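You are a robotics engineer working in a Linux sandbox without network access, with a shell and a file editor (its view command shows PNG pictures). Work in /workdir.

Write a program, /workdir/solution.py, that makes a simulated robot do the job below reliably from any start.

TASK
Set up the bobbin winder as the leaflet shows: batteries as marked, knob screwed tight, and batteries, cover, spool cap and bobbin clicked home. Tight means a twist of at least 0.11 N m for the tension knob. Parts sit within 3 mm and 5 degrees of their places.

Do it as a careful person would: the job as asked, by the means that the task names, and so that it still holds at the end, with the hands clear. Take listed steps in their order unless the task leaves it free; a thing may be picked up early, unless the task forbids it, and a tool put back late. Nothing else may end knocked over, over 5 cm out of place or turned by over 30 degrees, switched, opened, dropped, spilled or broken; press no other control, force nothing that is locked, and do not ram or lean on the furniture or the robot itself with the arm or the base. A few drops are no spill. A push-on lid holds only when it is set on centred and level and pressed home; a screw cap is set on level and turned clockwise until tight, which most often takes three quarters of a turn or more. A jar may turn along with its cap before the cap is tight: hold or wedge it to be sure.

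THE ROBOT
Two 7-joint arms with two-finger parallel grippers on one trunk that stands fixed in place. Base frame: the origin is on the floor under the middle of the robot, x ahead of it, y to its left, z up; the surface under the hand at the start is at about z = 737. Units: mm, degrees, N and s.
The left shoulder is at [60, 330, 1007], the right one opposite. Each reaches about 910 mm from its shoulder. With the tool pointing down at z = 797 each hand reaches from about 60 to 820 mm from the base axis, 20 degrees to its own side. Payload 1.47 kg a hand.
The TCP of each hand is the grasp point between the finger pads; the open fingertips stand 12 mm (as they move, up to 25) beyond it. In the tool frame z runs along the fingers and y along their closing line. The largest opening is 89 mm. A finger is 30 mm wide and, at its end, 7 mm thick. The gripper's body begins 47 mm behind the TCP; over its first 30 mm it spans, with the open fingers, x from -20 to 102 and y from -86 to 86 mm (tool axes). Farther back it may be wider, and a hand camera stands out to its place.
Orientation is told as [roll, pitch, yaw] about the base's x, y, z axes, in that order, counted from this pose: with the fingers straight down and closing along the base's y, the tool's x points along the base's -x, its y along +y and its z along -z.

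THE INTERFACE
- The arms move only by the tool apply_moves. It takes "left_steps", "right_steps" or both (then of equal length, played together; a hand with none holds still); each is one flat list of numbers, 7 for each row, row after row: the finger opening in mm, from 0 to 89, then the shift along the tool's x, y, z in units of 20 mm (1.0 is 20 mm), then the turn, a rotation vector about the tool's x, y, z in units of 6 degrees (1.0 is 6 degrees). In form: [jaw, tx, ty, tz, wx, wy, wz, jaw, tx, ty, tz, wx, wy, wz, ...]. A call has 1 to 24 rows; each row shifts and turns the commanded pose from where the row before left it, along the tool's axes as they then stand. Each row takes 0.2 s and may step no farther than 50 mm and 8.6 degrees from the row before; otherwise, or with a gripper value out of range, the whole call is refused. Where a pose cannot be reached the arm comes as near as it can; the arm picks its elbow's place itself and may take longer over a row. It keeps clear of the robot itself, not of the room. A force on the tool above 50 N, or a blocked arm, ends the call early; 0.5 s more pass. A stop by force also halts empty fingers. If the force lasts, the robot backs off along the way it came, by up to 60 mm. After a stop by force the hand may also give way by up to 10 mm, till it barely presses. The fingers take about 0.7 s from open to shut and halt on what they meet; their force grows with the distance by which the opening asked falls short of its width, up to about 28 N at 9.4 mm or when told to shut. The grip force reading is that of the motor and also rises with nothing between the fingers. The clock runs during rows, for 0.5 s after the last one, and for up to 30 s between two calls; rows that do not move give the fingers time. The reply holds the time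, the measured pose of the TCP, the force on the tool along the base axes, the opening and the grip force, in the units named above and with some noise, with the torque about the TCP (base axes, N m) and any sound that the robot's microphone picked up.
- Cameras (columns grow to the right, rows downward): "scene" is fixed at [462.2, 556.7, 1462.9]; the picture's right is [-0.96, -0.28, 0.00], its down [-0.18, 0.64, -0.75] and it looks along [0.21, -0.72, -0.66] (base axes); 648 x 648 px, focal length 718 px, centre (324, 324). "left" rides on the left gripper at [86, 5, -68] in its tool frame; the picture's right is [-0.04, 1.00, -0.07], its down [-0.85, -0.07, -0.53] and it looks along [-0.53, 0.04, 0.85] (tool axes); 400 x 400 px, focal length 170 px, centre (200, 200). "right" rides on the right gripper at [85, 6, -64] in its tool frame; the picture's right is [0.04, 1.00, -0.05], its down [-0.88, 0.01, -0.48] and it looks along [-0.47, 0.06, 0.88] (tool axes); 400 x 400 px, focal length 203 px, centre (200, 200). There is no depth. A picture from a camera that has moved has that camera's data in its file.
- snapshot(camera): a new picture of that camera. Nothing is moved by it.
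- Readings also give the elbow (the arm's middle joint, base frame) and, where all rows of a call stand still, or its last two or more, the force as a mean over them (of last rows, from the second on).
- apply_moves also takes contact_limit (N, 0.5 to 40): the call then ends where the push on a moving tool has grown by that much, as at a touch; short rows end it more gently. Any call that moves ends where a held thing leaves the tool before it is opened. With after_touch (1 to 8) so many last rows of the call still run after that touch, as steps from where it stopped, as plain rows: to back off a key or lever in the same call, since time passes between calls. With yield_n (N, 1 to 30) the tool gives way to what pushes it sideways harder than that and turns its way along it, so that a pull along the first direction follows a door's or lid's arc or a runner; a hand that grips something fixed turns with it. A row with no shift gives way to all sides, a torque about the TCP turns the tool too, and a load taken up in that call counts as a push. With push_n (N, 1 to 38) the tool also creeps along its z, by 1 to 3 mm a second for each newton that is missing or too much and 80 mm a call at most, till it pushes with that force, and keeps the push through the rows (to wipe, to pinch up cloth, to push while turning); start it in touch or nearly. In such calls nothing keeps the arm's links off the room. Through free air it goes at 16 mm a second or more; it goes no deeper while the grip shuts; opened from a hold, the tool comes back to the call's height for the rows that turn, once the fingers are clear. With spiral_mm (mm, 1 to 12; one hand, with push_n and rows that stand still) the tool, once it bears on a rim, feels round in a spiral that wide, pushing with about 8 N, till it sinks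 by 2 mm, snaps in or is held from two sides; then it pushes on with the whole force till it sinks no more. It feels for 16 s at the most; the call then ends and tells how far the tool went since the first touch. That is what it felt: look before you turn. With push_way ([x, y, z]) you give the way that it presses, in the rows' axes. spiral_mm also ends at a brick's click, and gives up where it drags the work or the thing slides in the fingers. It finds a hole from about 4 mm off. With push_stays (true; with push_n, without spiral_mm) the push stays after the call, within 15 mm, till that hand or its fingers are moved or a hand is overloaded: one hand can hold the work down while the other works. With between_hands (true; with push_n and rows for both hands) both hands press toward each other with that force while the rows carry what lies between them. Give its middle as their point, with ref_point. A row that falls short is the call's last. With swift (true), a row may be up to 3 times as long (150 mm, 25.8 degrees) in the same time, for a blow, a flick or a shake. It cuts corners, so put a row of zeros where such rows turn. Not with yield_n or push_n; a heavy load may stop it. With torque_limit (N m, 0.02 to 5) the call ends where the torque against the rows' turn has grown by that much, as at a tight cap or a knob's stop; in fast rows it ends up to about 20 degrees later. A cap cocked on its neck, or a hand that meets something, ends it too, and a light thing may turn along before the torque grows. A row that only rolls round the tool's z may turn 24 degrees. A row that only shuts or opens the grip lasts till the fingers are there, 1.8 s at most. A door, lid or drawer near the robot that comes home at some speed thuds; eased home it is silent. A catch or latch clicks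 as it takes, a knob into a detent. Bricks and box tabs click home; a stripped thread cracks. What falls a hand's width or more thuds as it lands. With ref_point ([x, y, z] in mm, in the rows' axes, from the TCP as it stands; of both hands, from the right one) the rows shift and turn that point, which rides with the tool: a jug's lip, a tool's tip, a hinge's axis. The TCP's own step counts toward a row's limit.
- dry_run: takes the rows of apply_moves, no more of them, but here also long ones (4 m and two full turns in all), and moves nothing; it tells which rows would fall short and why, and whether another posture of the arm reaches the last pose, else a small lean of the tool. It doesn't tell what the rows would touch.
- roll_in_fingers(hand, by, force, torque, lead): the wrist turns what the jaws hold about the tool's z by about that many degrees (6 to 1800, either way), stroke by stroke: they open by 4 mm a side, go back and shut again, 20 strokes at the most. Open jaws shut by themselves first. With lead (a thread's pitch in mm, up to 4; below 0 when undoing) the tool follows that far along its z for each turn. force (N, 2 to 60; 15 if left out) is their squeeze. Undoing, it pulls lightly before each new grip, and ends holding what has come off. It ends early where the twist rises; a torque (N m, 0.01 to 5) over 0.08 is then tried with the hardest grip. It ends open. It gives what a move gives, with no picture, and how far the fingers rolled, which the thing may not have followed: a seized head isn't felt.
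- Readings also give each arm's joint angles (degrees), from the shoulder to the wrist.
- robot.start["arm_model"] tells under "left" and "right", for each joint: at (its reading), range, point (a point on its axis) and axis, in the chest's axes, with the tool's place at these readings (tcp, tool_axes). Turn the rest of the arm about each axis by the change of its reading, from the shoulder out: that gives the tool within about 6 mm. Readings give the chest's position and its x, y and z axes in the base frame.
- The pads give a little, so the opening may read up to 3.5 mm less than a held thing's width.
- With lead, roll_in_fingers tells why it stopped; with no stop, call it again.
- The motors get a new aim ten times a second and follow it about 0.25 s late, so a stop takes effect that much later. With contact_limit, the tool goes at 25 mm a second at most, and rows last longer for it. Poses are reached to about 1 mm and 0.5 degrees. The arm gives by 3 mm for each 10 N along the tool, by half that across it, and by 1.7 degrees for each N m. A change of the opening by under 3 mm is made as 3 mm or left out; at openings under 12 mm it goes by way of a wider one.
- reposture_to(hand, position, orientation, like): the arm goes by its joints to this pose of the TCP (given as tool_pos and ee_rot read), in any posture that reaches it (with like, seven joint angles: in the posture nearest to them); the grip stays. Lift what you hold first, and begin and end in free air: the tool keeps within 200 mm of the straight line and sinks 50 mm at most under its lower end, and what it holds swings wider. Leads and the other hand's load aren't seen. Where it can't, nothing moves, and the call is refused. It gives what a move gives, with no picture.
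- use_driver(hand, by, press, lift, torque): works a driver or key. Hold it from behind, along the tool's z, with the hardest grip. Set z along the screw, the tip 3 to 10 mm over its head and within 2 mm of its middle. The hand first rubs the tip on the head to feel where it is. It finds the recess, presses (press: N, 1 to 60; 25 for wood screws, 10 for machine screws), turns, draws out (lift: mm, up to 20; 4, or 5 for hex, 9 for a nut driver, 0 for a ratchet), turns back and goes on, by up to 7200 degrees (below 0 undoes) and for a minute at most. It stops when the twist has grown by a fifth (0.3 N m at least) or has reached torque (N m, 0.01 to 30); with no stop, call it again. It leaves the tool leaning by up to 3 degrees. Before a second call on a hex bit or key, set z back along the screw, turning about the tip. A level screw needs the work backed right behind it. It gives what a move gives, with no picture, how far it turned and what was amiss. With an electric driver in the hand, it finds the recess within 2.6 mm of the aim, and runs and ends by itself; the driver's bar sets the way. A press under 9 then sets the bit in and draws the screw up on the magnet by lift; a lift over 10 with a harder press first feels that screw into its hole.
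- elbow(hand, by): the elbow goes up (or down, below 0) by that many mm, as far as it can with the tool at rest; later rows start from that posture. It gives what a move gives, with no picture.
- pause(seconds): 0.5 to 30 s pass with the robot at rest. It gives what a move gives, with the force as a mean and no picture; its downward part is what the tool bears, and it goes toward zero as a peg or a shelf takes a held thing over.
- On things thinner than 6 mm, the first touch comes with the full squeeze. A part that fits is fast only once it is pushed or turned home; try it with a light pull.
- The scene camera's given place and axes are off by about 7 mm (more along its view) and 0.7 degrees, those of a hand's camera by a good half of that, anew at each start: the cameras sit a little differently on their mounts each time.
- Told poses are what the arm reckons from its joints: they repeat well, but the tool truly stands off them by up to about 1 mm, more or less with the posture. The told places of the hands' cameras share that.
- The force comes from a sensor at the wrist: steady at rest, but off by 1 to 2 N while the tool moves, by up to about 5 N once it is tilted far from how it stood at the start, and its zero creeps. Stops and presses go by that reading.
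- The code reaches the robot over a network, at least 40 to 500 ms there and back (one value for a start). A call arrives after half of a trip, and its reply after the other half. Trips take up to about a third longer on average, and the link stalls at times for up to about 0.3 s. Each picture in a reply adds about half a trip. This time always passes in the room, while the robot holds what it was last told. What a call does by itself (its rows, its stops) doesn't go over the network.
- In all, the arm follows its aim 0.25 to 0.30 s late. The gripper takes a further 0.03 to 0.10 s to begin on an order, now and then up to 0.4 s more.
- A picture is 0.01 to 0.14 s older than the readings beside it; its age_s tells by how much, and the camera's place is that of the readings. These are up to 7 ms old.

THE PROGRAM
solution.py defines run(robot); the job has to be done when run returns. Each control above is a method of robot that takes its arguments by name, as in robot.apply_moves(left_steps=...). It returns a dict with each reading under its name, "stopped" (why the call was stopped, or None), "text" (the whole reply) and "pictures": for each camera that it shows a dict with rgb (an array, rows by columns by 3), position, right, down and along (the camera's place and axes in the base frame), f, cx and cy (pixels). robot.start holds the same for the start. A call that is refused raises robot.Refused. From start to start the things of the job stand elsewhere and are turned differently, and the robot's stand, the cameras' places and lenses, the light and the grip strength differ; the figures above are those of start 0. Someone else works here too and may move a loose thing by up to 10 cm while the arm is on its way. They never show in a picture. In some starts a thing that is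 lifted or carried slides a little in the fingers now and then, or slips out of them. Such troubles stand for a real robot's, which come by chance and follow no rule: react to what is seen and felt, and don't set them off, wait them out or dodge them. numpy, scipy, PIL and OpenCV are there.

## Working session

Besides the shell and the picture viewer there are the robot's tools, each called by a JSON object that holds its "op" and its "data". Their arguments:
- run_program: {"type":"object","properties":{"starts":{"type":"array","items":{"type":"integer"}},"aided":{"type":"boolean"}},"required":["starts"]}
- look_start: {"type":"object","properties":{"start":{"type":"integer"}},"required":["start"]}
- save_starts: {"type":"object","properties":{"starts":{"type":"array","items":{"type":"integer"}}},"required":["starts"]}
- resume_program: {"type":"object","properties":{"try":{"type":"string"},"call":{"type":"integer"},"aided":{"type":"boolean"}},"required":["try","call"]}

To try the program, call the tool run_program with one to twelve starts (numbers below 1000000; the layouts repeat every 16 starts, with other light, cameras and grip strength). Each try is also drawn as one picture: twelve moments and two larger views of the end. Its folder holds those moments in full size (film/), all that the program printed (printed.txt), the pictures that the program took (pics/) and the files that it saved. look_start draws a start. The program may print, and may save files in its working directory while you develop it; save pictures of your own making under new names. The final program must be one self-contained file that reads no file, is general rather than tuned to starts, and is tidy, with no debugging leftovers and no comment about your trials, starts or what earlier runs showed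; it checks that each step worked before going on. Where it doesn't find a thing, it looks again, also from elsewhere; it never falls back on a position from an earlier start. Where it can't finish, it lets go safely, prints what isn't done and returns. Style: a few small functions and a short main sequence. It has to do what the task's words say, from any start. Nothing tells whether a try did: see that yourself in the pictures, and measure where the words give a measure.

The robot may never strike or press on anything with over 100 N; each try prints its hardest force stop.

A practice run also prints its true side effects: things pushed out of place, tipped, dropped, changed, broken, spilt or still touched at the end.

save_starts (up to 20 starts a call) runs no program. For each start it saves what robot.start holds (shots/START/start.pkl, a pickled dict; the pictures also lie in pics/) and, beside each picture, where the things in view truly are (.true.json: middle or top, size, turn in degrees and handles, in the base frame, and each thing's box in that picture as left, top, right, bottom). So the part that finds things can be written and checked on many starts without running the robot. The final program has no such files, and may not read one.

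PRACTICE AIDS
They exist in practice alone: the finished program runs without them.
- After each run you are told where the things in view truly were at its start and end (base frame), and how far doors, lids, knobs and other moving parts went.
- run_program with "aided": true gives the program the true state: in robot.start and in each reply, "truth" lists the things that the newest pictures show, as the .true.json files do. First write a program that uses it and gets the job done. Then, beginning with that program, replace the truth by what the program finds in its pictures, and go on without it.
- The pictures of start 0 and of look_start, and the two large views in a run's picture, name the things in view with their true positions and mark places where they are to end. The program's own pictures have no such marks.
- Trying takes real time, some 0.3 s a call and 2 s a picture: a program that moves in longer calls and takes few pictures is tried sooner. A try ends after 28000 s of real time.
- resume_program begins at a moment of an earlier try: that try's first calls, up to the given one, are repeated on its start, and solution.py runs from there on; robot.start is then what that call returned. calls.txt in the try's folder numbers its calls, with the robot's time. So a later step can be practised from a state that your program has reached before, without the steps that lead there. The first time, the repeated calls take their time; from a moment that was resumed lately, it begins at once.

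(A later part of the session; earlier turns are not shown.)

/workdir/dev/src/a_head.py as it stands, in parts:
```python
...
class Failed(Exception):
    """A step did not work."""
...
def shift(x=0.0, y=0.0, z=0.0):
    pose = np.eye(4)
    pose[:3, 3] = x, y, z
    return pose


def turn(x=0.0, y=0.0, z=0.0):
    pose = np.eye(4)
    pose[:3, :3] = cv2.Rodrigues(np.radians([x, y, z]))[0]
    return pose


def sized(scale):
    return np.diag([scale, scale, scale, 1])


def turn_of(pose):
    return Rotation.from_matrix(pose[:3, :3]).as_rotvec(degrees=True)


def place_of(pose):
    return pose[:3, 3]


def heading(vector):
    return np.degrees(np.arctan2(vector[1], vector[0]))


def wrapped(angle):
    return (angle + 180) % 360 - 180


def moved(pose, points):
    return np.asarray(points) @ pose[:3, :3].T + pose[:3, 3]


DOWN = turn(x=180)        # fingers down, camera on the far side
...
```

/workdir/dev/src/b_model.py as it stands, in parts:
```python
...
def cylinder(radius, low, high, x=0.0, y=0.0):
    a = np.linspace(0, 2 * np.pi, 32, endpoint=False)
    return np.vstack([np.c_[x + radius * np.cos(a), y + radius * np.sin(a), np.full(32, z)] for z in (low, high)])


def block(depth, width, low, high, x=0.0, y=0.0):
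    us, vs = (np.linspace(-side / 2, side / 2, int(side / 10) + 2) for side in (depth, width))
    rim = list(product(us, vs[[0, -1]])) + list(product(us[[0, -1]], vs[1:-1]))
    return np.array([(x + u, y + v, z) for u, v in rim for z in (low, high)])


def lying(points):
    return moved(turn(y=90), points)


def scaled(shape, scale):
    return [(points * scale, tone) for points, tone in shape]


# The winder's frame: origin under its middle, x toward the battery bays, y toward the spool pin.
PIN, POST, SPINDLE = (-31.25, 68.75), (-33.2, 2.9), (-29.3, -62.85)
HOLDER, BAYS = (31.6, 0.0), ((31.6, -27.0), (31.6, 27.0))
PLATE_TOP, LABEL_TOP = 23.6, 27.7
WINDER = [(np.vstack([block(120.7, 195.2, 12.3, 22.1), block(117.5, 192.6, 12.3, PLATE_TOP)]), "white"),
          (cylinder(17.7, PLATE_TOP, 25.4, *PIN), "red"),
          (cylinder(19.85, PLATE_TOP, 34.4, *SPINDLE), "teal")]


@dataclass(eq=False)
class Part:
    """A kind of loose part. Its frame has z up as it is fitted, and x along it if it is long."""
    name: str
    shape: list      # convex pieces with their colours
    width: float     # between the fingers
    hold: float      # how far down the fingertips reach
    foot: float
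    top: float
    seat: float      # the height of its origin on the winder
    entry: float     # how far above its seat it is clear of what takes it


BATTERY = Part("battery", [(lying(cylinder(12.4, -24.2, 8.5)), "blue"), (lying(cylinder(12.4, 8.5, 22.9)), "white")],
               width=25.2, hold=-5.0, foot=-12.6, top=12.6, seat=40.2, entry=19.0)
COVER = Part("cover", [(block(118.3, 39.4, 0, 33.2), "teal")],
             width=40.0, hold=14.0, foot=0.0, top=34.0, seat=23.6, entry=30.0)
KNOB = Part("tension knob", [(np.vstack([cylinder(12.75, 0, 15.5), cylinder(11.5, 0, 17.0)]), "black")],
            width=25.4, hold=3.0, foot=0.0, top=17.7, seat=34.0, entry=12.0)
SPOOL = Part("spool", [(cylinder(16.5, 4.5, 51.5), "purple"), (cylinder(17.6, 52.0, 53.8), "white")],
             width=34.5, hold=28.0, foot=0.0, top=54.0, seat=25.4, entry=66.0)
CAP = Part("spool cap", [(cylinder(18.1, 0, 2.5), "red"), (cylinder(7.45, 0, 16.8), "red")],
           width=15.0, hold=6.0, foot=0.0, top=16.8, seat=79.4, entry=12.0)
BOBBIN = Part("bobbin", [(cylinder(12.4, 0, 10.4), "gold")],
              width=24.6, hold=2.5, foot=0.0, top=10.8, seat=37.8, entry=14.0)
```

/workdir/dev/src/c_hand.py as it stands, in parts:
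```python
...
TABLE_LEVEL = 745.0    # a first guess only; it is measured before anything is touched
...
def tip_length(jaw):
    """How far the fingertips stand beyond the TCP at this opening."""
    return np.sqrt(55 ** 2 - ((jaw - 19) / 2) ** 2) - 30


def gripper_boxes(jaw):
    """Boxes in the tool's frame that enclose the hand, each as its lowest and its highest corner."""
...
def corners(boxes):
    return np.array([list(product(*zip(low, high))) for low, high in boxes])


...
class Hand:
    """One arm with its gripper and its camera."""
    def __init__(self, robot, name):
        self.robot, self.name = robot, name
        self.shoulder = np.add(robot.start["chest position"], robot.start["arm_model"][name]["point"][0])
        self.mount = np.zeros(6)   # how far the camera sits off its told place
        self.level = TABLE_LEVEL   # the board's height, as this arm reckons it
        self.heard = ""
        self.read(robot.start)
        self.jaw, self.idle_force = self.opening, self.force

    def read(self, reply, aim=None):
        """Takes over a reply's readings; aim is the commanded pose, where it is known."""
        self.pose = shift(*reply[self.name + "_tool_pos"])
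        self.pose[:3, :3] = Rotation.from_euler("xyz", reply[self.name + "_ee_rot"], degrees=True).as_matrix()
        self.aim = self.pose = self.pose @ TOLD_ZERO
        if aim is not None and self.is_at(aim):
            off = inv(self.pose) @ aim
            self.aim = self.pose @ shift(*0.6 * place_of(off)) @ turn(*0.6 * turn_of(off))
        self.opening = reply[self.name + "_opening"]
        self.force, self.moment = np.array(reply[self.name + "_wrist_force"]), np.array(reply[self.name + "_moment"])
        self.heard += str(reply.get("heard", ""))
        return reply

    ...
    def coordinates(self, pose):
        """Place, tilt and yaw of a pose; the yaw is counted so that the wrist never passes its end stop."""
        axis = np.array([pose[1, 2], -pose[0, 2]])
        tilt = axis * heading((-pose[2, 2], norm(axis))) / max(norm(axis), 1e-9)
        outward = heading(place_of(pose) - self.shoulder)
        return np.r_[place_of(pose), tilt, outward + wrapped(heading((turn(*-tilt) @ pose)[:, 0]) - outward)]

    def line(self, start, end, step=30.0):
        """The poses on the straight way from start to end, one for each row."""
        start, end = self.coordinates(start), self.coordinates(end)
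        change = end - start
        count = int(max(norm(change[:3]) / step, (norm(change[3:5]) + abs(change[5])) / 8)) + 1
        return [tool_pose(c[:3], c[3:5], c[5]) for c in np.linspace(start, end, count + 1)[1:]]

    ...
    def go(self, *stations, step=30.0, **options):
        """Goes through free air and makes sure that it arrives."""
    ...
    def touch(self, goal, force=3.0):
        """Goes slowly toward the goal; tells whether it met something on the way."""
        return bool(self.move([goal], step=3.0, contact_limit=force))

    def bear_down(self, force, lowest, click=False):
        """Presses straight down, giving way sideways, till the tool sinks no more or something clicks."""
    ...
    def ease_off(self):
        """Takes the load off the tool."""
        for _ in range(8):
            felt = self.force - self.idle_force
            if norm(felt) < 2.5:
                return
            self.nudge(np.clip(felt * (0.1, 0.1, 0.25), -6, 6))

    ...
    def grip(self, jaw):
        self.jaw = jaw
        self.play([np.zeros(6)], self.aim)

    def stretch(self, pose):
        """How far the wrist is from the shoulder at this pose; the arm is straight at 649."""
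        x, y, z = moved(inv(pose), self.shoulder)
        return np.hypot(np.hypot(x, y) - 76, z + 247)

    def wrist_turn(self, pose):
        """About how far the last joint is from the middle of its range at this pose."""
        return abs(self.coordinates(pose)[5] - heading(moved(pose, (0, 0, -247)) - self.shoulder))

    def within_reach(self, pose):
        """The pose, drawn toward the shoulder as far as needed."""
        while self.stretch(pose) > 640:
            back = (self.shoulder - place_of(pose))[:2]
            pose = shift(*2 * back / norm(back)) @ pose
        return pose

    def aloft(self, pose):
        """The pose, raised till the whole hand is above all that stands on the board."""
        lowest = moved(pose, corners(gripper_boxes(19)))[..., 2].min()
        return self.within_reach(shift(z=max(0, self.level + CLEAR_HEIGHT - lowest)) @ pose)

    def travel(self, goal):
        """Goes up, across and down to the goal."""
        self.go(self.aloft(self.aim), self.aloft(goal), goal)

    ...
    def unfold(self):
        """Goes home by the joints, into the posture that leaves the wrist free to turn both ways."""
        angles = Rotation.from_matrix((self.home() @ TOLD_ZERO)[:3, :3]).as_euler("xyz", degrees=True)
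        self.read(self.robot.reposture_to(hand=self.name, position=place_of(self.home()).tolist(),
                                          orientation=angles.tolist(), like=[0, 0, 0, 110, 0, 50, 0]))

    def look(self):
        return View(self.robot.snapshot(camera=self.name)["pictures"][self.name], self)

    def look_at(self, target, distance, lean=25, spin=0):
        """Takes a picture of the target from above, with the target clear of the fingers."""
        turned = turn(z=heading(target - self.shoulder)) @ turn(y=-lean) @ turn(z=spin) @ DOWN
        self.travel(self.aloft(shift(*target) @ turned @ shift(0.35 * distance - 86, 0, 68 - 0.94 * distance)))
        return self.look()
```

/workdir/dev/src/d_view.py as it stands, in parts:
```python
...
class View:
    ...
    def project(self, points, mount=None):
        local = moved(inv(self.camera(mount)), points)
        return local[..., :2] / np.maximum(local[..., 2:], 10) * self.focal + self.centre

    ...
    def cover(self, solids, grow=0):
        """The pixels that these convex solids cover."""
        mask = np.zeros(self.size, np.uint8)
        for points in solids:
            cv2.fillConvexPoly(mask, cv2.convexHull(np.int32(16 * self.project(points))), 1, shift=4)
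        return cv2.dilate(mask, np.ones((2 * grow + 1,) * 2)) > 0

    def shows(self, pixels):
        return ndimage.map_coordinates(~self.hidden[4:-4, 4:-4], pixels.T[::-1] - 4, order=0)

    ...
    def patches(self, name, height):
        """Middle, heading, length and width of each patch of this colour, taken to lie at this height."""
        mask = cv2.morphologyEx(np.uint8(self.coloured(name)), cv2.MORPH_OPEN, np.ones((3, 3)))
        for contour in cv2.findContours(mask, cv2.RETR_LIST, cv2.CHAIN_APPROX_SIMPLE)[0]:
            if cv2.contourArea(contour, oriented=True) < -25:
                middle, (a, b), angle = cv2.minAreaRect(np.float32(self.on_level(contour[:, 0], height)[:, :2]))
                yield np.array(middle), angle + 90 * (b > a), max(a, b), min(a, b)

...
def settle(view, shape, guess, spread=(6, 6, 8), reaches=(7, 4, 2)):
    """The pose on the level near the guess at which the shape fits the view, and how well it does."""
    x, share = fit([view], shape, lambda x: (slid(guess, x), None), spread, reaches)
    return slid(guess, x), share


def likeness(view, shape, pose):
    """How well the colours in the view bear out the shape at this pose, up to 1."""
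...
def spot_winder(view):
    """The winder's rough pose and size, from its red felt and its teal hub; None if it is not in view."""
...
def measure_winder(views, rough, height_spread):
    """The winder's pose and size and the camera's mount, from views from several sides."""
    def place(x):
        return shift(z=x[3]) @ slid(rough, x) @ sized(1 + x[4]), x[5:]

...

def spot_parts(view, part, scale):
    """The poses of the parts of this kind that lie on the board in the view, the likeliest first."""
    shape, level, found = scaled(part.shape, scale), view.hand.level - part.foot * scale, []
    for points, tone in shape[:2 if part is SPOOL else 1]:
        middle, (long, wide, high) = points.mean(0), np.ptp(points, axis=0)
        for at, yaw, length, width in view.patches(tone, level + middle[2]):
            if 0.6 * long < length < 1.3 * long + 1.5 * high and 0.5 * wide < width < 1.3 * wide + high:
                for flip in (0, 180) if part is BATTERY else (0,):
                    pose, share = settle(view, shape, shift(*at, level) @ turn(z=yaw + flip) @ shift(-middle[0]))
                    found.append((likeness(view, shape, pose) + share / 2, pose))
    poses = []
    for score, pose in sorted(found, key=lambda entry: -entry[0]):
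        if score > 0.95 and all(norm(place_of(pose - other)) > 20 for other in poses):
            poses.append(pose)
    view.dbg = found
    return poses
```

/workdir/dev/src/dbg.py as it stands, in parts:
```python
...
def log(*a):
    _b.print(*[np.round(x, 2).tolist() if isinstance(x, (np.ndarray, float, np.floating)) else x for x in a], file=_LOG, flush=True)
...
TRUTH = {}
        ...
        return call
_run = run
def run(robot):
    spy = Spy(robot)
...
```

View /workdir/pics/v.png

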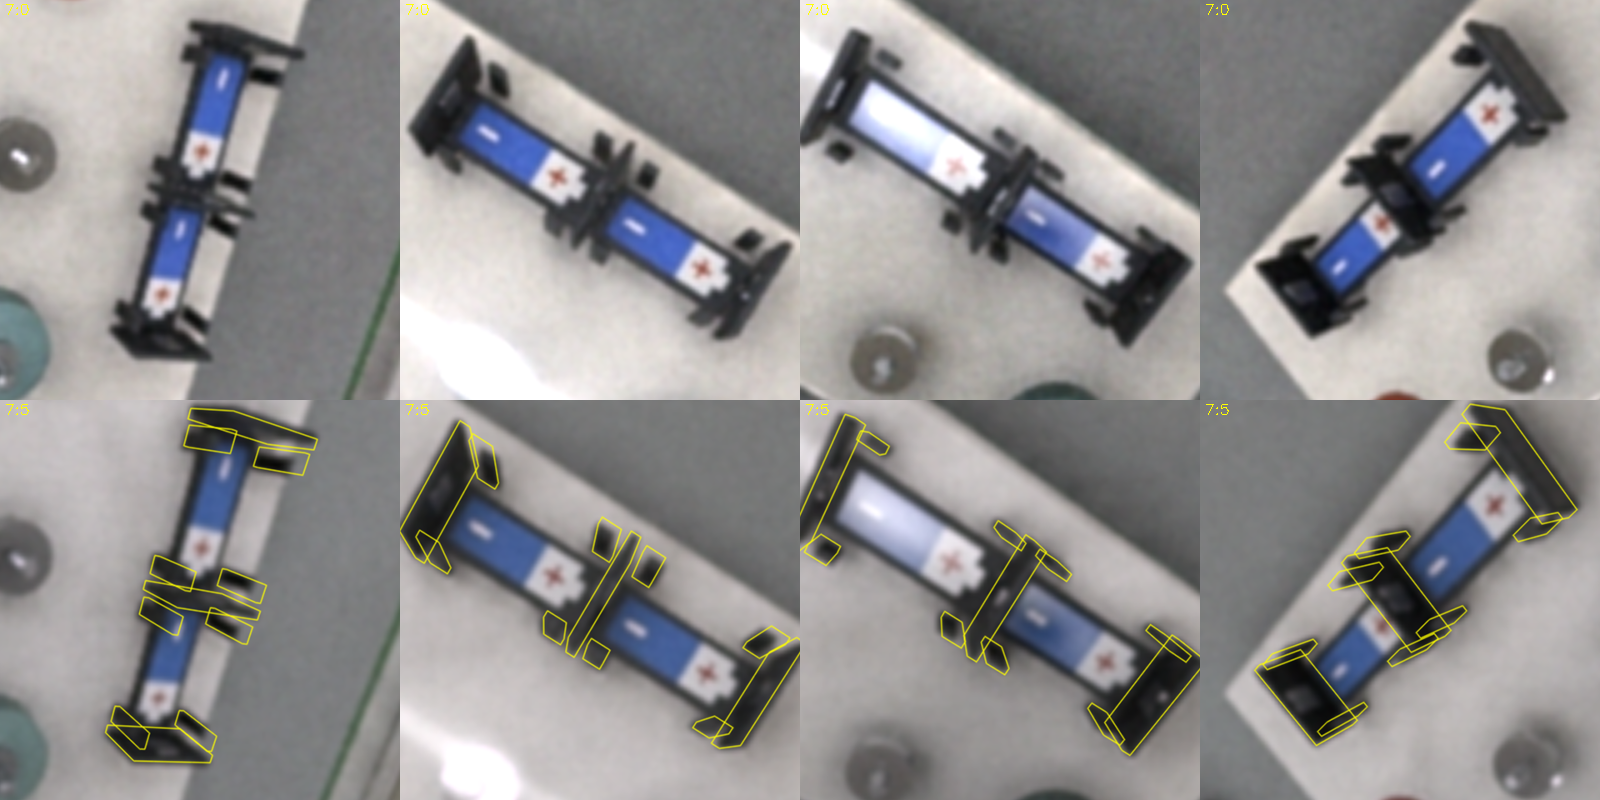

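```bash
cd /workdir/dev && python3 - <<'E'
p='src/a_head.py'; s=open(p).read()
s=s.replace('''def turn_of(pose):''','''def scale_of(pose):
    return norm(pose[:, 0])


def turn_of(pose):''')
open(p,'w').write(s)

p='src/b_model.py'; s=open(p).read()
s=s.replace('''def scaled(shape, scale):
    return [(points * scale, tone) for points, tone in shape]


''','')
s=s.replace('''          (cylinder(19.85, PLATE_TOP, 34.4, *SPINDLE), "teal")]
''','''          (cylinder(19.85, PLATE_TOP, 34.4, *SPINDLE), "teal")]
FITTINGS = [block(6, 6, PLATE_TOP, 90.7, *PIN), block(6, 6, PLATE_TOP, 51.5, *SPINDLE),
            block(6, 6, PLATE_TOP, 45.5, *POST), cylinder(10.6, PLATE_TOP, 34.0, *POST),
            *[block(32, 3, PLATE_TOP, 46.0, HOLDER[0], y) for y in (-53, 0, 53)],
            *[block(30, 5, PLATE_TOP, 46.0, x, y + end) for (x, y), end in product(BAYS, (-20, 20))]]
''')
s=s[:s.index('@dataclass')]+'''@dataclass(eq=False)
class Part:
    """A kind of loose part. Its frame has z up as it is fitted, and x along it if it is long."""
    name: str
    shape: list      # convex pieces with their colours
    width: float     # between the fingers
    hold: float      # how far down the fingertips reach
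    foot: float
    top: float
    seat: float      # the height of its origin on the winder
    entry: float     # this far above its seat it is clear of what takes it
    caught: float    # and from this far down it is guided by it

    @property
    def points(self):
        return np.vstack([points for points, _ in self.shape])


BATTERY = Part("battery", [(lying(cylinder(12.4, -24.2, 8.5)), "blue"), (lying(cylinder(12.4, 8.5, 22.9)), "white")],
               width=25.2, hold=-5.0, foot=-12.6, top=12.6, seat=40.2, entry=19.0, caught=13.5)
COVER = Part("cover", [(block(118.3, 39.4, 0, 33.2), "teal")],
             width=40.0, hold=14.0, foot=0.0, top=34.0, seat=23.6, entry=30.0, caught=12.0)
KNOB = Part("tension knob", [(np.vstack([cylinder(12.75, 0, 15.5), cylinder(11.5, 0, 17.0)]), "black")],
            width=25.4, hold=3.0, foot=0.0, top=17.7, seat=34.0, entry=12.0, caught=9.5)
SPOOL = Part("spool", [(cylinder(16.5, 4.5, 51.5), "purple"), (cylinder(17.6, 52.0, 53.8), "white")],
             width=34.5, hold=28.0, foot=0.0, top=54.0, seat=25.4, entry=66.0, caught=30.0)
CAP = Part("spool cap", [(cylinder(18.1, 0, 2.5), "red"), (cylinder(7.45, 0, 16.8), "red")],
           width=15.0, hold=6.0, foot=0.0, top=16.8, seat=79.4, entry=12.0, caught=6.0)
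BOBBIN = Part("bobbin", [(cylinder(12.4, 0, 10.4), "gold")],
              width=24.6, hold=2.0, foot=0.0, top=10.8, seat=37.8, entry=14.0, caught=9.0)
PARTS = BATTERY, COVER, KNOB, SPOOL, CAP, BOBBIN
'''
open(p,'w').write(s)

p='src/c_hand.py'; s=open(p).read()
s=s.replace('''        self.level = TABLE_LEVEL   # the board's height, as this arm reckons it
''','''        self.winder = shift(z=TABLE_LEVEL)   # the winder's pose and size, as this arm reckons them
''').replace("np.zeros(6)   # how far the camera","np.zeros(6)             # how far the camera")
s=s.replace('''    def read(self, reply''','''    @property
    def level(self):
        return self.winder[2, 3]

    def read(self, reply''')
open(p,'w').write(s)

p='src/d_view.py'; s=open(p).read()
s=s[:s.index('def spot_parts')]+'''def spot_parts(view, part):
    """The poses of the parts of this kind that stand on the board in the view, the likeliest first."""
    scale, found = scale_of(view.hand.winder), []
    level = view.hand.level - part.foot * scale
    for points, tone in part.shape[:2 if part is SPOOL else 1]:
        middle, (long, wide, high) = points.mean(0), np.ptp(points, axis=0) * scale
        for at, yaw, length, width in view.patches(tone, level + middle[2] * scale):
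            if 0.6 * long < length < 1.3 * long + 1.5 * high and 0.5 * wide < width < 1.3 * wide + high:
                for flip in (0, 180) if part is BATTERY else (0,):
                    guess = shift(*at, level) @ turn(z=yaw + flip) @ sized(scale) @ shift(-middle[0])
                    pose, share = settle(view, part.shape, guess)
                    found.append((likeness(view, part.shape, pose) + share / 2, pose))
    poses = []
    for score, pose in sorted(found, key=lambda entry: -entry[0]):
        if score > 0.87 and all(norm(place_of(pose - other)) > 26 for other in poses):
            poses.append(pose)
    return poses


def plus_heading(views, bay):
    """Which way the mark in a bay wants the plus end: away from the mark's blue part."""
    def blue(view, side):
        points = [(bay[0] + x, bay[1] + side * y, LABEL_TOP) for x, y in product((-4, 4), (8, 11, 14, 17))]
        return view.tone("blue", view.project(moved(view.hand.winder, points))).mean()

    contrast = np.mean([blue(view, -1) - blue(view, 1) for view in views])
    log('mark', contrast)
    if abs(contrast) < 8:
        raise Failed("the marks in the battery bays cannot be read")
    return 90 * np.sign(contrast)
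'''
open(p,'w').write(s)
E
cat > src/e_bench.py <<'E'


# ---------------------------------------------------------------- the bench

HOVER = 45.0   # the last look at a part is taken from this far above the grasp
SPARE = 16.0   # the fingers open by this much more than a part's width


class Bench:
    """Keeps track of the winder and of the parts round it."""

    def __init__(self, robot):
        self.hands = [Hand(robot, "right"), Hand(robot, "left")]
        self.loose = []    # the parts on the board, each with its pose
        self.fitted = []   # the parts on the winder, each with its pose in the winder's frame

    @property
    def scale(self):
        return scale_of(self.hands[0].winder)

    def use(self, hand):
        """Sends the other hand home, out of this one's way."""
        for other in self.hands:
            if other is not hand and norm(place_of(other.pose - other.home())) > 10:
                other.travel(other.home())
        return hand

    def notice(self, view):
        """Brings the list of loose parts up to date with what the view shows."""
        seen = [(part, pose) for part in PARTS for pose in spot_parts(view, part)
                if on_board(place_of(inv(view.hand.winder) @ pose))]
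        self.loose = seen + [(part, pose) for part, pose in self.loose
                             if view.shows(view.project(moved(pose, part.points))).mean() < 0.8
                             and all(norm(place_of(pose - other)) > 24 for _, other in seen)]
        log('loose', *[(p.name[-6:], *np.round(place_of(q)[:2]).astype(int).tolist()) for p, q in self.loose], len(seen))

    def follow_winder(self, view):
        """Measures anew where the winder stands, as it is not fixed; tells whether it was seen."""
        winder = view.hand.winder
        view.hidden |= view.cover([moved(winder @ seat, part.points) for part, seat in self.fitted], grow=4)
        pose, share = settle(view, WINDER, winder, (4, 4, 3), (8, 4, 2))
        log('winder', place_of(pose), heading(pose[:, 0]), 'moved', place_of(pose - winder), share)
        if share > 0.6:
            for hand in self.hands:
                hand.winder = pose @ inv(winder) @ hand.winder
        return share > 0.6

    def obstacles(self, hand, but=None):
        """Points on all that the hand must keep clear of, but for the loose part with that pose."""
        solids = [WINDER[0][0], WINDER[2][0], *FITTINGS, *(moved(seat, part.points) for part, seat in self.fitted)]
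        solids += [moved(inv(hand.winder) @ pose, part.points) for part, pose in self.loose if pose is not but]
        columns = np.vstack([points * (1, 1, share) for points in solids for share in (1, 0.85, 0.7, 0.55, 0.4)])
        columns = columns[np.unique(columns // 5, axis=0, return_index=True)[1]]
        leaflet = np.array([(200 + 0.2 * z, y, z) for y in range(-280, 281, 20) for z in range(0, 280, 20)])
        return moved(hand.winder, np.vstack([columns, leaflet / scale_of(hand.winder)]))


def on_board(place):
    """Whether a place in the winder's frame lies beside the winder and short of the leaflet."""
    return -220 < place[0] < 200 and abs(place[1]) < 450 and (abs(place[0]) > 64 or abs(place[1]) > 102)


def gap(pose, boxes, obstacles):
    """The least distance from the boxes, at this pose, to the obstacles."""
    points = moved(inv(pose), obstacles)
    points = points[np.all((points > boxes.min((0, 1)) - 20) & (points < boxes.max((0, 1)) + 20), axis=1), None]
    return norm(np.maximum(np.maximum(boxes[:, 0] - points, points - boxes[:, 1]), 0), axis=2).min(initial=20)


def strain(hand, pose, jaw, obstacles):
    """How awkward a pose of the tool is; infinite where it is out of reach or something is in the way."""
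    boxes = gripper_boxes(jaw)
    if hand.stretch(shift(z=70) @ pose) > 638 or hand.wrist_turn(pose) > 150:
        return np.inf
    room = gap(pose, boxes, obstacles)
    if room < 0.5 or moved(pose, corners(boxes))[..., 2].min() < hand.level + 0.8:
        return np.inf
    return norm(hand.coordinates(pose)[3:5]) / 10 + hand.wrist_turn(pose) / 100 + 15 / (room + 1)


def easiest(hand, base, choices, jaw, obstacles):
    """The least strain among these poses of the tool, given in the frame base, and that choice."""
    return min(((strain(hand, base @ choice, jaw, obstacles), choice) for choice in choices), key=lambda e: e[0])


def symmetries(part):
    """The turns that leave a part looking the same."""
    if part is BATTERY:
        return [turn(x=angle) for angle in range(-35, 36, 5)]
    return [turn(z=angle) for angle in range(0, 360, 180 if part is COVER else 15)]


def grasps(part, scale):
    """The ways to hold a part, each as a drawback and the tool's pose in the part's frame."""
    def grasp(lean, height, ahead=0.0, roll=0.0):
        lift = (15 - ahead) * abs(np.sin(np.radians(lean)))
        return (shift(z=height) @ sized(1 / scale) @ shift(z=lift) @ turn(x=roll) @ turn(y=-lean) @ DOWN
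                @ shift(x=ahead, z=-tip_length(part.width * scale)))

    if part is BATTERY:
        return [(abs(lean) / 5, turn(z=flip) @ grasp(lean, 0) @ shift(z=-part.hold))
                for lean, flip in product(range(-20, 31, 10), (0, 180))]
    if part is COVER:
        return ([(0, grasp(lean, part.hold)) for lean in range(-20, 41, 10)]
                + [(6, grasp(0, 22.0, roll=roll) @ shift(z=3)) for roll in (-27, 27)])
    leans = (0,) if part is KNOB else range(0, 41, 10)
    return [(0, grasp(lean, part.hold, ahead=min(0.44 * lean, 11))) for lean in leans]


@dataclass
class Carry:
    """How a part is taken up and put down: the tool's poses in the part's frame at both ends."""
    strain: float
    hand: Hand
    take: np.ndarray
    put: np.ndarray


def plan_carry(bench, part, pose, goal):
    """The easiest way to bring a part from its pose to a goal in the winder's frame."""
    plans, width = [], part.width * bench.scale
    for hand in bench.hands:
        obstacles = bench.obstacles(hand, but=pose)
        for drawback, grasp in grasps(part, bench.scale):
            choices = [turned @ grasp for turned in symmetries(part)]
            taking, take = easiest(hand, pose, choices, width + SPARE, obstacles)
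            putting, put = easiest(hand, hand.winder @ goal, choices, width + SPARE / 2, obstacles)
            plans.append(Carry(drawback + taking + putting, hand, take, put))
    return min(plans, key=lambda plan: plan.strain)


def plan_touch(bench, hands, point, jaw):
    """The hand that best touches a point of the winder with its fingertips, and its pose in the winder's frame."""
    plans = []
    for hand in hands:
        choices = [shift(*point) @ sized(1 / scale_of(hand.winder)) @ turn(z=yaw) @ turn(y=-lean) @ DOWN
                   @ shift(x=13 if lean else 0, z=-tip_length(jaw))
                   for yaw, lean in product(range(0, 360, 15), range(0, 41, 10))]
        plans.append((*easiest(hand, shift(z=8) @ hand.winder, choices, jaw, bench.obstacles(hand)), hand))
    least, pose, hand = min(plans, key=lambda plan: plan[0])
    if least == np.inf:
        raise Failed("the winder is out of reach")
    return bench.use(hand), pose
E
cat > src/f_job.py <<'E'


# ---------------------------------------------------------------- the job

SEARCH = [(0, 0)] + [(radius * np.cos(a), radius * np.sin(a)) for radius, count in ((2, 6), (4, 10))
                     for a in np.linspace(0, 2 * np.pi, count, endpoint=False)]


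def find_winder(bench):
    for hand, y in product(bench.hands, (-40, -160, 80)):
        rough = spot_winder(bench.use(hand).look_at(np.array([660, y, hand.level]), 340))
        if rough is not None:
            return rough
    raise Failed("the winder is not to be seen")


def gauge(bench, hand, rough):
    """Measures the winder and the mount of this hand's camera by views and a touch; gives the views."""
    side, plate = np.sign(hand.shoulder[1]), moved(rough, (0, 0, PLATE_TOP))
    views = [bench.use(hand).look_at(plate, distance, lean, side * spin)
             for distance, lean, spin in ((230, 25, -75), (330, 28, 0), (220, 5, 0), (230, 25, 75))]
    hand.winder, hand.mount = measure_winder(views, rough, height_spread=12)
    touching = hand.winder @ plan_touch(bench, [hand], (-2, -30, PLATE_TOP), 0)[1]
    hand.grip(0)
    hand.travel(shift(z=12) @ touching)
    if not hand.touch(shift(z=-10) @ touching):
        raise Failed("the winder is not where it was seen")
    hand.bear_down(2, touching[2, 3] - 10)
    log('touched', hand.pose[2, 3] - touching[2, 3], hand.coordinates(touching))
    felt = shift(z=hand.pose[2, 3] - touching[2, 3]) @ hand.winder
    hand.winder, hand.mount = measure_winder(views, felt, height_spread=0.1)
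    hand.go(hand.aloft(hand.pose))
    return views


def survey(bench):
    """Measures the winder with both hands; gives the views of it."""
    for hand in bench.hands:
        hand.unfold()
    rough = find_winder(bench)
    views = [view for hand in bench.hands for view in gauge(bench, hand, rough)]
    scale = np.mean([scale_of(hand.winder) for hand in bench.hands])
    for hand in bench.hands:
        hand.winder = hand.winder @ sized(scale / scale_of(hand.winder))
    return views


def find(bench, part):
    """Where a loose part of this kind was last seen; looks over the board for it if need be."""
    sides = (1, -1) if part in (BATTERY, COVER) else (-1, 1)
    for (x, y, spin), side in product(((50, 220, 0), (-30, 110, -40), (110, 90, 40), (20, 320, 40), (50, 220, -60)), sides):
        if any(kind is part for kind, _ in bench.loose):
            return next(pose for kind, pose in bench.loose if kind is part)
        hand = bench.use(bench.hands[side > 0])
        hand.grip(89)
        bench.notice(hand.look_at(moved(hand.winder, (x, side * y, 0)), 260, spin=spin))
    raise Failed(f"the {part.name} is not to be found")


def pick_up(bench, part, goal):
    """Takes a part from the board, in a grasp that suits the goal."""
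    for _ in range(6):
        pose = find(bench, part)
        plan = plan_carry(bench, part, pose, goal)
        if plan.strain == np.inf:
            raise Failed(f"the {part.name} is out of reach")
        hand = bench.use(plan.hand)
        log('plan', hand.name, plan.strain, hand.coordinates(pose @ plan.take), hand.coordinates(hand.winder @ goal @ plan.put))
        hand.grip(part.width * bench.scale + 2 * SPARE)
        hand.travel(hand.aloft(pose @ plan.take))
        for height in (HOVER, 0):
            bench.notice(hand.look())
            pose = same_piece(bench, part, pose)
            if pose is None:
                break
            if not height:
                hand.grip(part.width * bench.scale + SPARE)
                check(part, hand, pose)
            hand.go(shift(z=height) @ pose @ plan.take, contact_limit=6)
        else:
            hand.grip(0)
            if abs(hand.opening - part.width * bench.scale) > 9:
                raise Failed(f"the {part.name} is not between the fingers")
            bench.loose = [entry for entry in bench.loose if entry[1] is not pose]
            plan.put = plan.put @ inv(pose @ plan.take) @ hand.pose
            return plan
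    raise Failed(f"the {part.name} keeps moving")


def same_piece(bench, part, pose):
    """The newest pose of the part that was seen at this pose; None if it has been moved."""
    for kind, new in bench.loose:
        if kind is part and norm(place_of(new - pose)) < 8:
            if part not in (BATTERY, COVER):
                new[:3, :3] = pose[:3, :3]
            elif part is COVER and new[:, 0] @ pose[:, 0] < 0:
                new[:] = new @ turn(z=180)
            if norm(turn_of(inv(pose) @ new)) < 10:
                return new
    return None


def carry(bench, hand, part, held, end):
    """Carries a part to this pose of the tool, high enough to clear what lies between."""
    points, obstacles = moved(inv(held), part.points), bench.obstacles(hand)
    boxes = np.vstack([gripper_boxes(hand.opening), [[points.min(0), points.max(0)]]])
    for height in max(hand.pose[2, 3] + 20, end[2, 3]) + np.arange(0, 130, 8):
        over = [hand.within_reach(shift(z=height - pose[2, 3]) @ pose) for pose in (hand.pose, end)]
        if all(gap(pose, boxes, obstacles) > 11 for pose in hand.line(*over, step=10)):
            break
    hand.go(over[0], step=15)
    hand.look(); check(part, hand, hand.pose @ inv(held))
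    hand.go(over[1], end, step=20)


def set_on(bench, part, seat):
    """Fetches a part and sets it on the winder, so that it is guided toward its seat."""
    plan = pick_up(bench, part, seat @ shift(z=part.caught / 2))
    hand = plan.hand
    carry(bench, hand, part, plan.put, hand.winder @ seat @ shift(z=part.entry + 14) @ plan.put)
    view = hand.look()
    view.hidden |= view.cover([moved(hand.pose @ inv(plan.put), part.points)], grow=6)
    if not bench.follow_winder(view):
        raise Failed("the winder has been moved")
    check(part, hand, hand.pose @ inv(plan.put))
    home = hand.winder @ seat @ plan.put
    for x, y in SEARCH:
        hand.go(shift(x, y, (part.entry + 4) * bench.scale) @ home)
        hand.touch(shift(x, y, -2) @ home)
        log('touch at', place_of(hand.pose - home))
        hand.bear_down(7, home[2, 3])
        log('down at', place_of(hand.pose - home))
        if hand.pose[2, 3] < home[2, 3] + part.caught * bench.scale:
            break
        hand.look(); check(part, hand, hand.winder @ seat)
        hand.go(shift(z=5) @ hand.pose)
    else:
        raise Failed(f"the {part.name} does not go on")
    if part is KNOB:
        for _ in range(3):
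            hand.read(hand.robot.roll_in_fingers(hand=hand.name, by=1800, force=20, torque=0.15, lead=1.5))
            log('knob at', place_of(hand.pose - home))
            hand.look(); check(part, hand, hand.winder @ seat)
    hand.ease_off()
    hand.grip(part.width * bench.scale + SPARE / 2 + 2)
    hand.go(hand.within_reach(shift(z=HOVER) @ hand.pose), step=10)
    bench.fitted.append((part, seat))
    bench.follow_winder(hand.look()); check(part, hand, hand.winder @ seat)


def click_home(bench, part, seat):
    """Presses a part down with the fingertips till it clicks."""
    jaw = 12 if part is BOBBIN else 0
    hand, pose = plan_touch(bench, bench.hands, moved(seat, (0, 0, part.top)), jaw)
    home = hand.winder @ pose
    hand.go(hand.aloft(hand.pose))
    hand.grip(jaw)
    hand.travel(shift(z=part.caught + 8) @ home)
    hand.touch(shift(z=-4) @ home)
    log('press from', place_of(hand.pose - home), hand.coordinates(home)[3:])
    hand.heard = ""
    hand.bear_down(42, home[2, 3] - 4, click=True)
    hand.ease_off()
    log('pressed to', place_of(hand.pose - home), hand.heard)
    hand.go(hand.within_reach(shift(z=HOVER) @ hand.pose), step=10)
    bench.follow_winder(hand.look()); check(part, hand, hand.winder @ seat)


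def run(robot):
    bench = Bench(robot)
    views = survey(bench)
    steps = [(BATTERY, bay, plus_heading(views, bay)) for bay in BAYS]
    steps += [(COVER, HOLDER, 90), (KNOB, POST, 0), (SPOOL, PIN, 0), (CAP, PIN, 0), (BOBBIN, SPINDLE, 0)]
    for part, spot, yaw in steps:
        log('=====', part.name)
        seat = shift(*spot, part.seat) @ turn(z=yaw)
        set_on(bench, part, seat)
        if part not in (KNOB, SPOOL):
            click_home(bench, part, seat)
    bench.use(None)
E
python3 - <<'E'
p='/workdir/dev/src/dbg.py'; s=open(p).read()
s=s.replace("_run = run\n",'''_NAMES = {BATTERY: 'battery', COVER: 'battery cover', KNOB: 'tension knob', SPOOL: 'large thread spool', CAP: 'spool cap', BOBBIN: 'large bobbin'}
def check(part, hand, pose):
    if _NAMES[part] not in TRUTH: return
    t = min(TRUTH[_NAMES[part]], key=lambda t: norm(np.array(t['centre']) - place_of(pose))); W = TRUTH['bobbin winder'][0]
    Tw = shift(*W['centre'][:2], W['foot_top_z'][0]) @ turn(z=W['yaw'] + 90) @ sized(W['size'][0] / 200)
    log('TRUE', part.name, 'true-est', np.array(t['centre']) - moved(pose, (0, 0, (part.foot + part.top) / 2)), 'dyaw', round(wrapped(t['yaw'] - heading(pose[:, 0]))), 'tilt', t['tilt'],
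        'in winder', moved(inv(Tw), t['centre']), 'winder true-est', place_of(Tw - hand.winder), W['yaw'] + 90 - heading(hand.winder[:, 0]))
_run = run
''')
open(p,'w').write(s)
E
cat > build.sh <<'E'
#!/bin/bash
# dev build: with logging
cd /workdir && cat dev/src/?_*.py dev/src/dbg.py > solution.py && python3 -c "import solution" && wc -l solution.py
E
chmod +x build.sh && ./build.sh
```

```text
912 solution.py
```

{"op": "run_program", "data": {"starts": [9], "aided": true}}

```text
start 9: the program crashed; ended at 384 s after 257 calls; force stops 0; side effects: none; picture: runs/009_start9/film.png
truly, at the start (base frame, mm): large thread spool middle [738.0, -248.0, 772.0], turned -141.0 degrees; battery middle [658.0, 154.0, 757.0], turned 177.0 degrees; battery middle [659.0, 239.0, 757.0], turned 180.0 degrees; battery cover middle [754.0, 191.0, 762.0], turned 33.0 degrees; tension knob middle [642.0, -225.0, 753.0], turned -17.0 degrees; spool cap middle [711.0, -334.0, 753.0], turned 106.0 degrees; large bobbin middle [637.0, -318.0, 750.0], turned 114.0 degrees; bobbin winder middle [637.0, -44.0, 791.0], turned -90.0 degrees; green-edged project board middle [657.0, -44.0, 741.0], turned -90.0 degrees
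truly, at the end (base frame, mm): large thread spool middle [738.0, -248.0, 772.0], turned -141.0 degrees; battery cover middle [670.0, -44.0, 786.0], turned -90.0 degrees; tension knob middle [642.0, -225.0, 753.0], turned -17.0 degrees; spool cap middle [711.0, -334.0, 753.0], turned 106.0 degrees; large bobbin middle [637.0, -318.0, 750.0], turned 114.0 degrees; bobbin winder middle [638.0, -44.0, 791.0], turned -90.0 degrees; green-edged project board middle [657.0, -44.0, 741.0], turned -90.0 degrees; bobbin winder leaflet middle [942.0, -5.0, 868.0], turned -94.0 degrees; pattern binder middle [876.0, -558.0, 906.0], turned -90.0 degrees
Traceback (most recent call last):
  File "solution.py", line 909, in run
    _run(spy)
    ~~~~^^^^^
  File "solution.py", line 848, in run
    set_on(bench, part, seat)
    ~~~~~~^^^^^^^^^^^^^^^^^^^
  File "solution.py", line 789, in set_on
    plan = pick_up(bench, part, seat @ shift(z=part.caught / 2))
  File "solution.py", line 758, in pick_up
    raise Failed(f"the {part.name} keeps moving")
<run_path>.Failed: the tension knob keeps moving
```

```bash
cd /workdir && grep -v '^#' runs/009_start9/log.txt | cut -c1-230; grep heard runs/009_start9/log.txt | cut -c1-260
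```

```text
measure [636.66, -43.01, 744.5] -0.64 202.96 [-0.39, 2.83, -5.19, -0.11, 0.05, 0.02] 0.95
touched 0.08 [634.29, -73.43, 792.62, -0.0, -0.0, 44.36]
measure [636.63, -43.03, 744.58] -0.64 202.93 [-0.36, 2.91, -5.2, -0.1, 0.05, 0.02] 0.95
measure [637.08, -45.04, 743.4] -0.56 204.48 [-0.85, -1.97, -3.12, -0.12, -0.31, -0.1] 0.95
touched 0.8 [634.73, -75.69, 791.7, -0.0, 0.0, -30.56]
measure [636.89, -44.92, 744.18] -0.48 203.65 [-0.64, -1.51, -2.74, -0.07, -0.33, -0.19] 0.96
mark -41.22999954223633
mark -41.61000061035156
===== battery
loose ('attery', 658, 153) ('attery', 659, 238) ('cover', 754, 189) 3
plan left 7.03 [658.03, 152.79, 776.89, -0.0, 0.0, -2.63] [665.32, -72.6, 811.5, -0.08, -10.0, 89.52]
loose ('attery', 658, 153) ('attery', 659, 238) ('cover', 752, 190) 3
loose ('attery', 658, 152) ('attery', 659, 237) ('cover', 751, 191) 3
TRUE battery true-est [0.0, 1.51, 0.01] dyaw 0 tilt 1 in winder [20.59, 194.12, 12.75] winder true-est [0.11, 0.92, -0.18] 0.48
TRUE battery true-est [0.44, 0.7, -0.39] dyaw 1 tilt 1 in winder [20.59, 193.14, 72.55] winder true-est [0.11, 0.92, -0.18] 0.48
winder [637.14, -44.19, 744.18] -0.53 moved [0.25, 0.73, 0.0] 0.78
TRUE battery true-est [0.66, 1.19, -0.14] dyaw 1 tilt 11 in winder [31.37, -27.45, 72.55] winder true-est [-0.14, 0.19, -0.18] 0.53
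touch at [0.09, -0.39, 8.01]
down at [0.19, -0.39, 7.31]
winder [637.33, -44.87, 744.18] -0.52 moved [0.19, -0.68, 0.0] 0.84
TRUE battery true-est [-0.2, 0.61, 7.96] dyaw 1 tilt 11 in winder [31.37, -27.45, 48.04] winder true-est [-0.33, 0.87, -0.18] 0.52
press from [0.44, -0.5, 6.98] [-0.0, -0.0, 29.32]
pressed to [-0.36, -0.7, -0.52] snap
winder [637.02, -43.05, 744.58] -0.7 moved [-0.05, -0.07, 0.0] 0.95
TRUE battery true-est [0.2, -1.12, -0.44] dyaw 1 tilt 11 in winder [31.37, -27.45, 40.2] winder true-est [-0.02, -0.95, -0.58] 0.7
===== battery
plan left 5.57 [658.67, 237.21, 776.89, -0.0, 0.0, -0.25] [669.66, -17.79, 811.8, -0.0, -0.0, 89.47]
loose ('attery', 659, 238) ('cover', 753, 190) 2
loose ('attery', 659, 238) ('cover', 753, 190) 1
TRUE battery true-est [-0.0, 1.01, 0.01] dyaw 1 tilt 3 in winder [21.57, 277.45, 12.75] winder true-est [-0.28, 0.94, -0.18] 0.53
TRUE battery true-est [-0.1, 1.31, -0.39] dyaw 0 tilt 4 in winder [21.57, 278.43, 72.55] winder true-est [-0.28, 0.94, -0.18] 0.53
winder [637.33, -44.31, 744.18] -0.46 moved [0.05, 0.63, 0.0] 0.91
TRUE battery true-est [-0.11, 0.23, 0.11] dyaw 0 tilt 4 in winder [31.37, 25.49, 72.55] winder true-est [-0.33, 0.31, -0.18] 0.46
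touch at [-0.36, -0.08, 8.65]
down at [-0.16, -0.18, 8.05]
winder [637.36, -44.57, 744.18] -0.46 moved [0.03, -0.26, 0.0] 0.93
TRUE battery true-est [0.3, 0.38, 7.96] dyaw -1 tilt 4 in winder [32.35, 26.47, 48.04] winder true-est [-0.36, 0.57, -0.18] 0.46
press from [1.08, -0.42, 7.88] [-0.0, -0.0, 29.38]
pressed to [1.88, -1.12, -0.42] snap
winder [636.57, -42.19, 744.58] -0.72 moved [-0.53, 0.49, 0.0] 0.92
TRUE battery true-est [0.97, -1.85, -0.44] dyaw 0 tilt 10 in winder [32.35, 26.47, 40.2] winder true-est [0.43, -1.81, -0.58] 0.72
===== cover
plan left 5.53 [749.59, 187.28, 784.58, 5.52, -8.34, 33.53] [668.99, -40.24, 814.66, -10.0, 0.1, -90.56]
loose ('cover', 752, 190) 1
loose ('cover', 752, 188) 1
TRUE cover true-est [2.3, 2.84, 0.54] dyaw -1 tilt 0 in winder [114.71, 230.39, 17.65] winder true-est [0.17, 0.08, -0.18] 0.56
TRUE cover true-est [2.98, 2.47, 0.34] dyaw -180 tilt 0 in winder [115.69, 230.39, 100.0] winder true-est [0.17, 0.08, -0.18] 0.56
winder [636.97, -45.06, 744.18] -0.56 moved [0.14, -0.98, 0.0] 1.0
TRUE cover true-est [0.81, -2.39, 0.32] dyaw 179 tilt 0 in winder [31.37, -2.94, 85.29] winder true-est [0.03, 1.06, -0.18] 0.56
touch at [0.28, 1.59, 21.61]
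down at [0.48, 2.09, 21.61]
TRUE cover true-est [0.91, 0.38, 21.55] dyaw 180 tilt 0 in winder [32.35, -0.98, 61.76] winder true-est [0.03, 1.06, -0.18] 0.56
touch at [2.08, -0.81, 24.91]
down at [1.98, -1.11, 24.71]
TRUE cover true-est [2.91, -2.62, 24.55] dyaw 180 tilt 0 in winder [34.31, -3.92, 64.71] winder true-est [0.03, 1.06, -0.18] 0.56
touch at [0.58, 2.39, 21.61]
down at [0.78, 2.19, 21.91]
TRUE cover true-est [0.91, 0.38, 21.55] dyaw 180 tilt 0 in winder [32.35, -0.98, 61.76] winder true-est [0.03, 1.06, -0.18] 0.56
touch at [-0.72, 2.59, 13.51]
down at [0.08, 2.89, 1.21]
winder [636.93, -45.2, 744.18] -0.59 moved [-0.04, -0.14, 0.0] 0.99
TRUE cover true-est [-0.05, 1.53, 1.55] dyaw -179 tilt 0 in winder [31.37, 0.0, 42.16] winder true-est [0.07, 1.2, -0.18] 0.59
press from [0.81, -0.27, 1.2] [-0.0, -0.0, 29.25]
pressed to [-0.49, -1.07, 0.0] snap
winder [636.63, -42.86, 744.58] -0.74 moved [-0.03, 0.45, 0.0] 0.95
TRUE cover true-est [1.25, -0.73, 0.16] dyaw -179 tilt 0 in winder [31.37, 0.0, 41.18] winder true-est [1.37, -1.14, -0.58] 0.74
===== tension knob
loose ('n knob', 641, -224) ('spool', 737, -248) ('ol cap', 710, -333) ('bobbin', 637, -317) 4
plan right 2.1 [641.45, -224.27, 772.52, -0.0, -0.0, 16.11] [602.93, -39.48, 811.91, -0.0, -0.0, 29.26]
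loose ('n knob', 641, -224) ('spool', 736, -247) ('ol cap', 709, -333) ('bobbin', 633, -320) 4
loose ('spool', 736, -247) ('ol cap', 709, -333) ('bobbin', 636, -316) 3
loose ('n knob', 641, -224) ('spool', 737, -248) ('ol cap', 710, -333) ('bobbin', 637, -317) 4
plan right 2.1 [641.45, -223.94, 772.52, -0.0, -0.0, 15.73] [602.93, -39.48, 811.91, -0.0, -0.0, 29.26]
loose ('n knob', 641, -224) ('spool', 736, -247) ('ol cap', 709, -333) ('bobbin', 636, -316) 4
loose ('spool', 736, -246) ('ol cap', 709, -333) ('bobbin', 636, -316) 3
loose ('n knob', 642, -224) ('spool', 737, -247) ('ol cap', 710, -333) ('bobbin', 637, -316) 4
plan right 2.1 [641.51, -223.56, 772.52, -0.0, -0.0, 15.97] [602.93, -39.48, 811.91, -0.0, -0.0, 29.26]
loose ('n knob', 641, -224) ('spool', 736, -247) ('ol cap', 709, -333) ('bobbin', 636, -316) 4
loose ('spool', 736, -247) ('ol cap', 709, -333) ('bobbin', 635, -316) 3
loose ('n knob', 642, -224) ('spool', 737, -248) ('ol cap', 710, -333) ('bobbin', 637, -317) 4
plan right 2.1 [641.57, -223.9, 772.52, -0.0, -0.0, 15.77] [602.93, -39.48, 811.91, -0.0, -0.0, 29.26]
loose ('n knob', 641, -224) ('spool', 736, -247) ('ol cap', 709, -333) ('bobbin', 636, -316) 4
loose ('spool', 736, -246) ('ol cap', 709, -333) ('bobbin', 635, -316) 3
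loose ('n knob', 641, -224) ('spool', 737, -248) ('ol cap', 709, -333) ('bobbin', 636, -316) 4
plan right 2.1 [641.3, -223.61, 772.52, -0.0, -0.0, 15.94] [602.93, -39.48, 811.91, -0.0, -0.0, 29.26]
loose ('n knob', 641, -224) ('spool', 736, -247) ('ol cap', 709, -333) ('bobbin', 635, -318) 4
loose ('spool', 736, -247) ('ol cap', 709, -333) ('bobbin', 635, -316) 3
loose ('n knob', 642, -224) ('spool', 737, -247) ('ol cap', 710, -333) ('bobbin', 637, -316) 4
plan right 2.1 [641.53, -223.62, 772.52, -0.0, -0.0, 15.93] [602.93, -39.48, 811.91, -0.0, -0.0, 29.26]
loose ('n knob', 641, -224) ('spool', 736, -247) ('ol cap', 709, -333) ('bobbin', 636, -316) 4
loose ('spool', 736, -247) ('ol cap', 709, -333) ('bobbin', 636, -316) 3
cpu 4.91
#71 t121.9 r apply3  [668.9, -71.5, 822.2] [-0.1, 0.2, -150.5] F [-0.5, 0.2, 3.3] M [-0.05, 0.01, 0.0] jaw 0.0 22.3 q [14, 47, 13, 72, -11, 60, 0] heard: snap
#116 t188.2 r apply3  [672.6, -16.2, 821.9] [0.0, 0.4, -150.5] F [1.0, -0.6, 7.5] M [-0.08, 0.05, 0.01] jaw 0.0 21.9 q [19, 54, 14, 60, -12, 66, 3] heard: snap
#198 t300.4 r apply3  [669.8, -44.3, 826.9] [0.1, 0.7, -150.8] F [-5.9, -3.2, 26.0] M [-0.2, 0.42, -0.03] jaw 0.0 21.5 q [17, 49, 13, 68, -11, 62, 1] heard: snap
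```

```bash
cd /workdir && grep shot runs/009_start9/log.txt | awk '{printf "%s:%s ",$3,$5}' | cut -c1-900; python3 dev/mont.py 9 "[11,12,13,14,22,23,24,25,29,30,32,33]" 4 400
```

```text
0:look_at<find_winder 1:look_at<gauge 2:look_at<gauge 3:look_at<gauge 4:look_at<gauge 5:look_at<gauge 6:look_at<gauge 7:look_at<gauge 8:look_at<gauge 9:look_at<find 10:pick_up<set_on 11:pick_up<set_on 12:carry<set_on 13:set_on<run 14:set_on<run 15:click_home<run 16:pick_up<set_on 17:pick_up<set_on 18:carry<set_on 19:set_on<run 20:set_on<run 21:click_home<run 22:pick_up<set_on 23:pick_up<set_on 24:carry<set_on 25:set_on<run 26:set_on<run 27:set_on<run 28:set_on<run 29:set_on<run 30:click_home<run 31:look_at<find 32:pick_up<set_on 33:pick_up<set_on 34:look_at<find 35:pick_up<set_on 36:pick_up<set_on 37:look_at<find 38:pick_up<set_on 39:pick_up<set_on 40:look_at<find 41:pick_up<set_on 42:pick_up<set_on 43:look_at<find 44:pick_up<set_on 45:pick_up<set_on 46:look_at<find 47:pick_up<set_on 48:pick_up<set_on 
```

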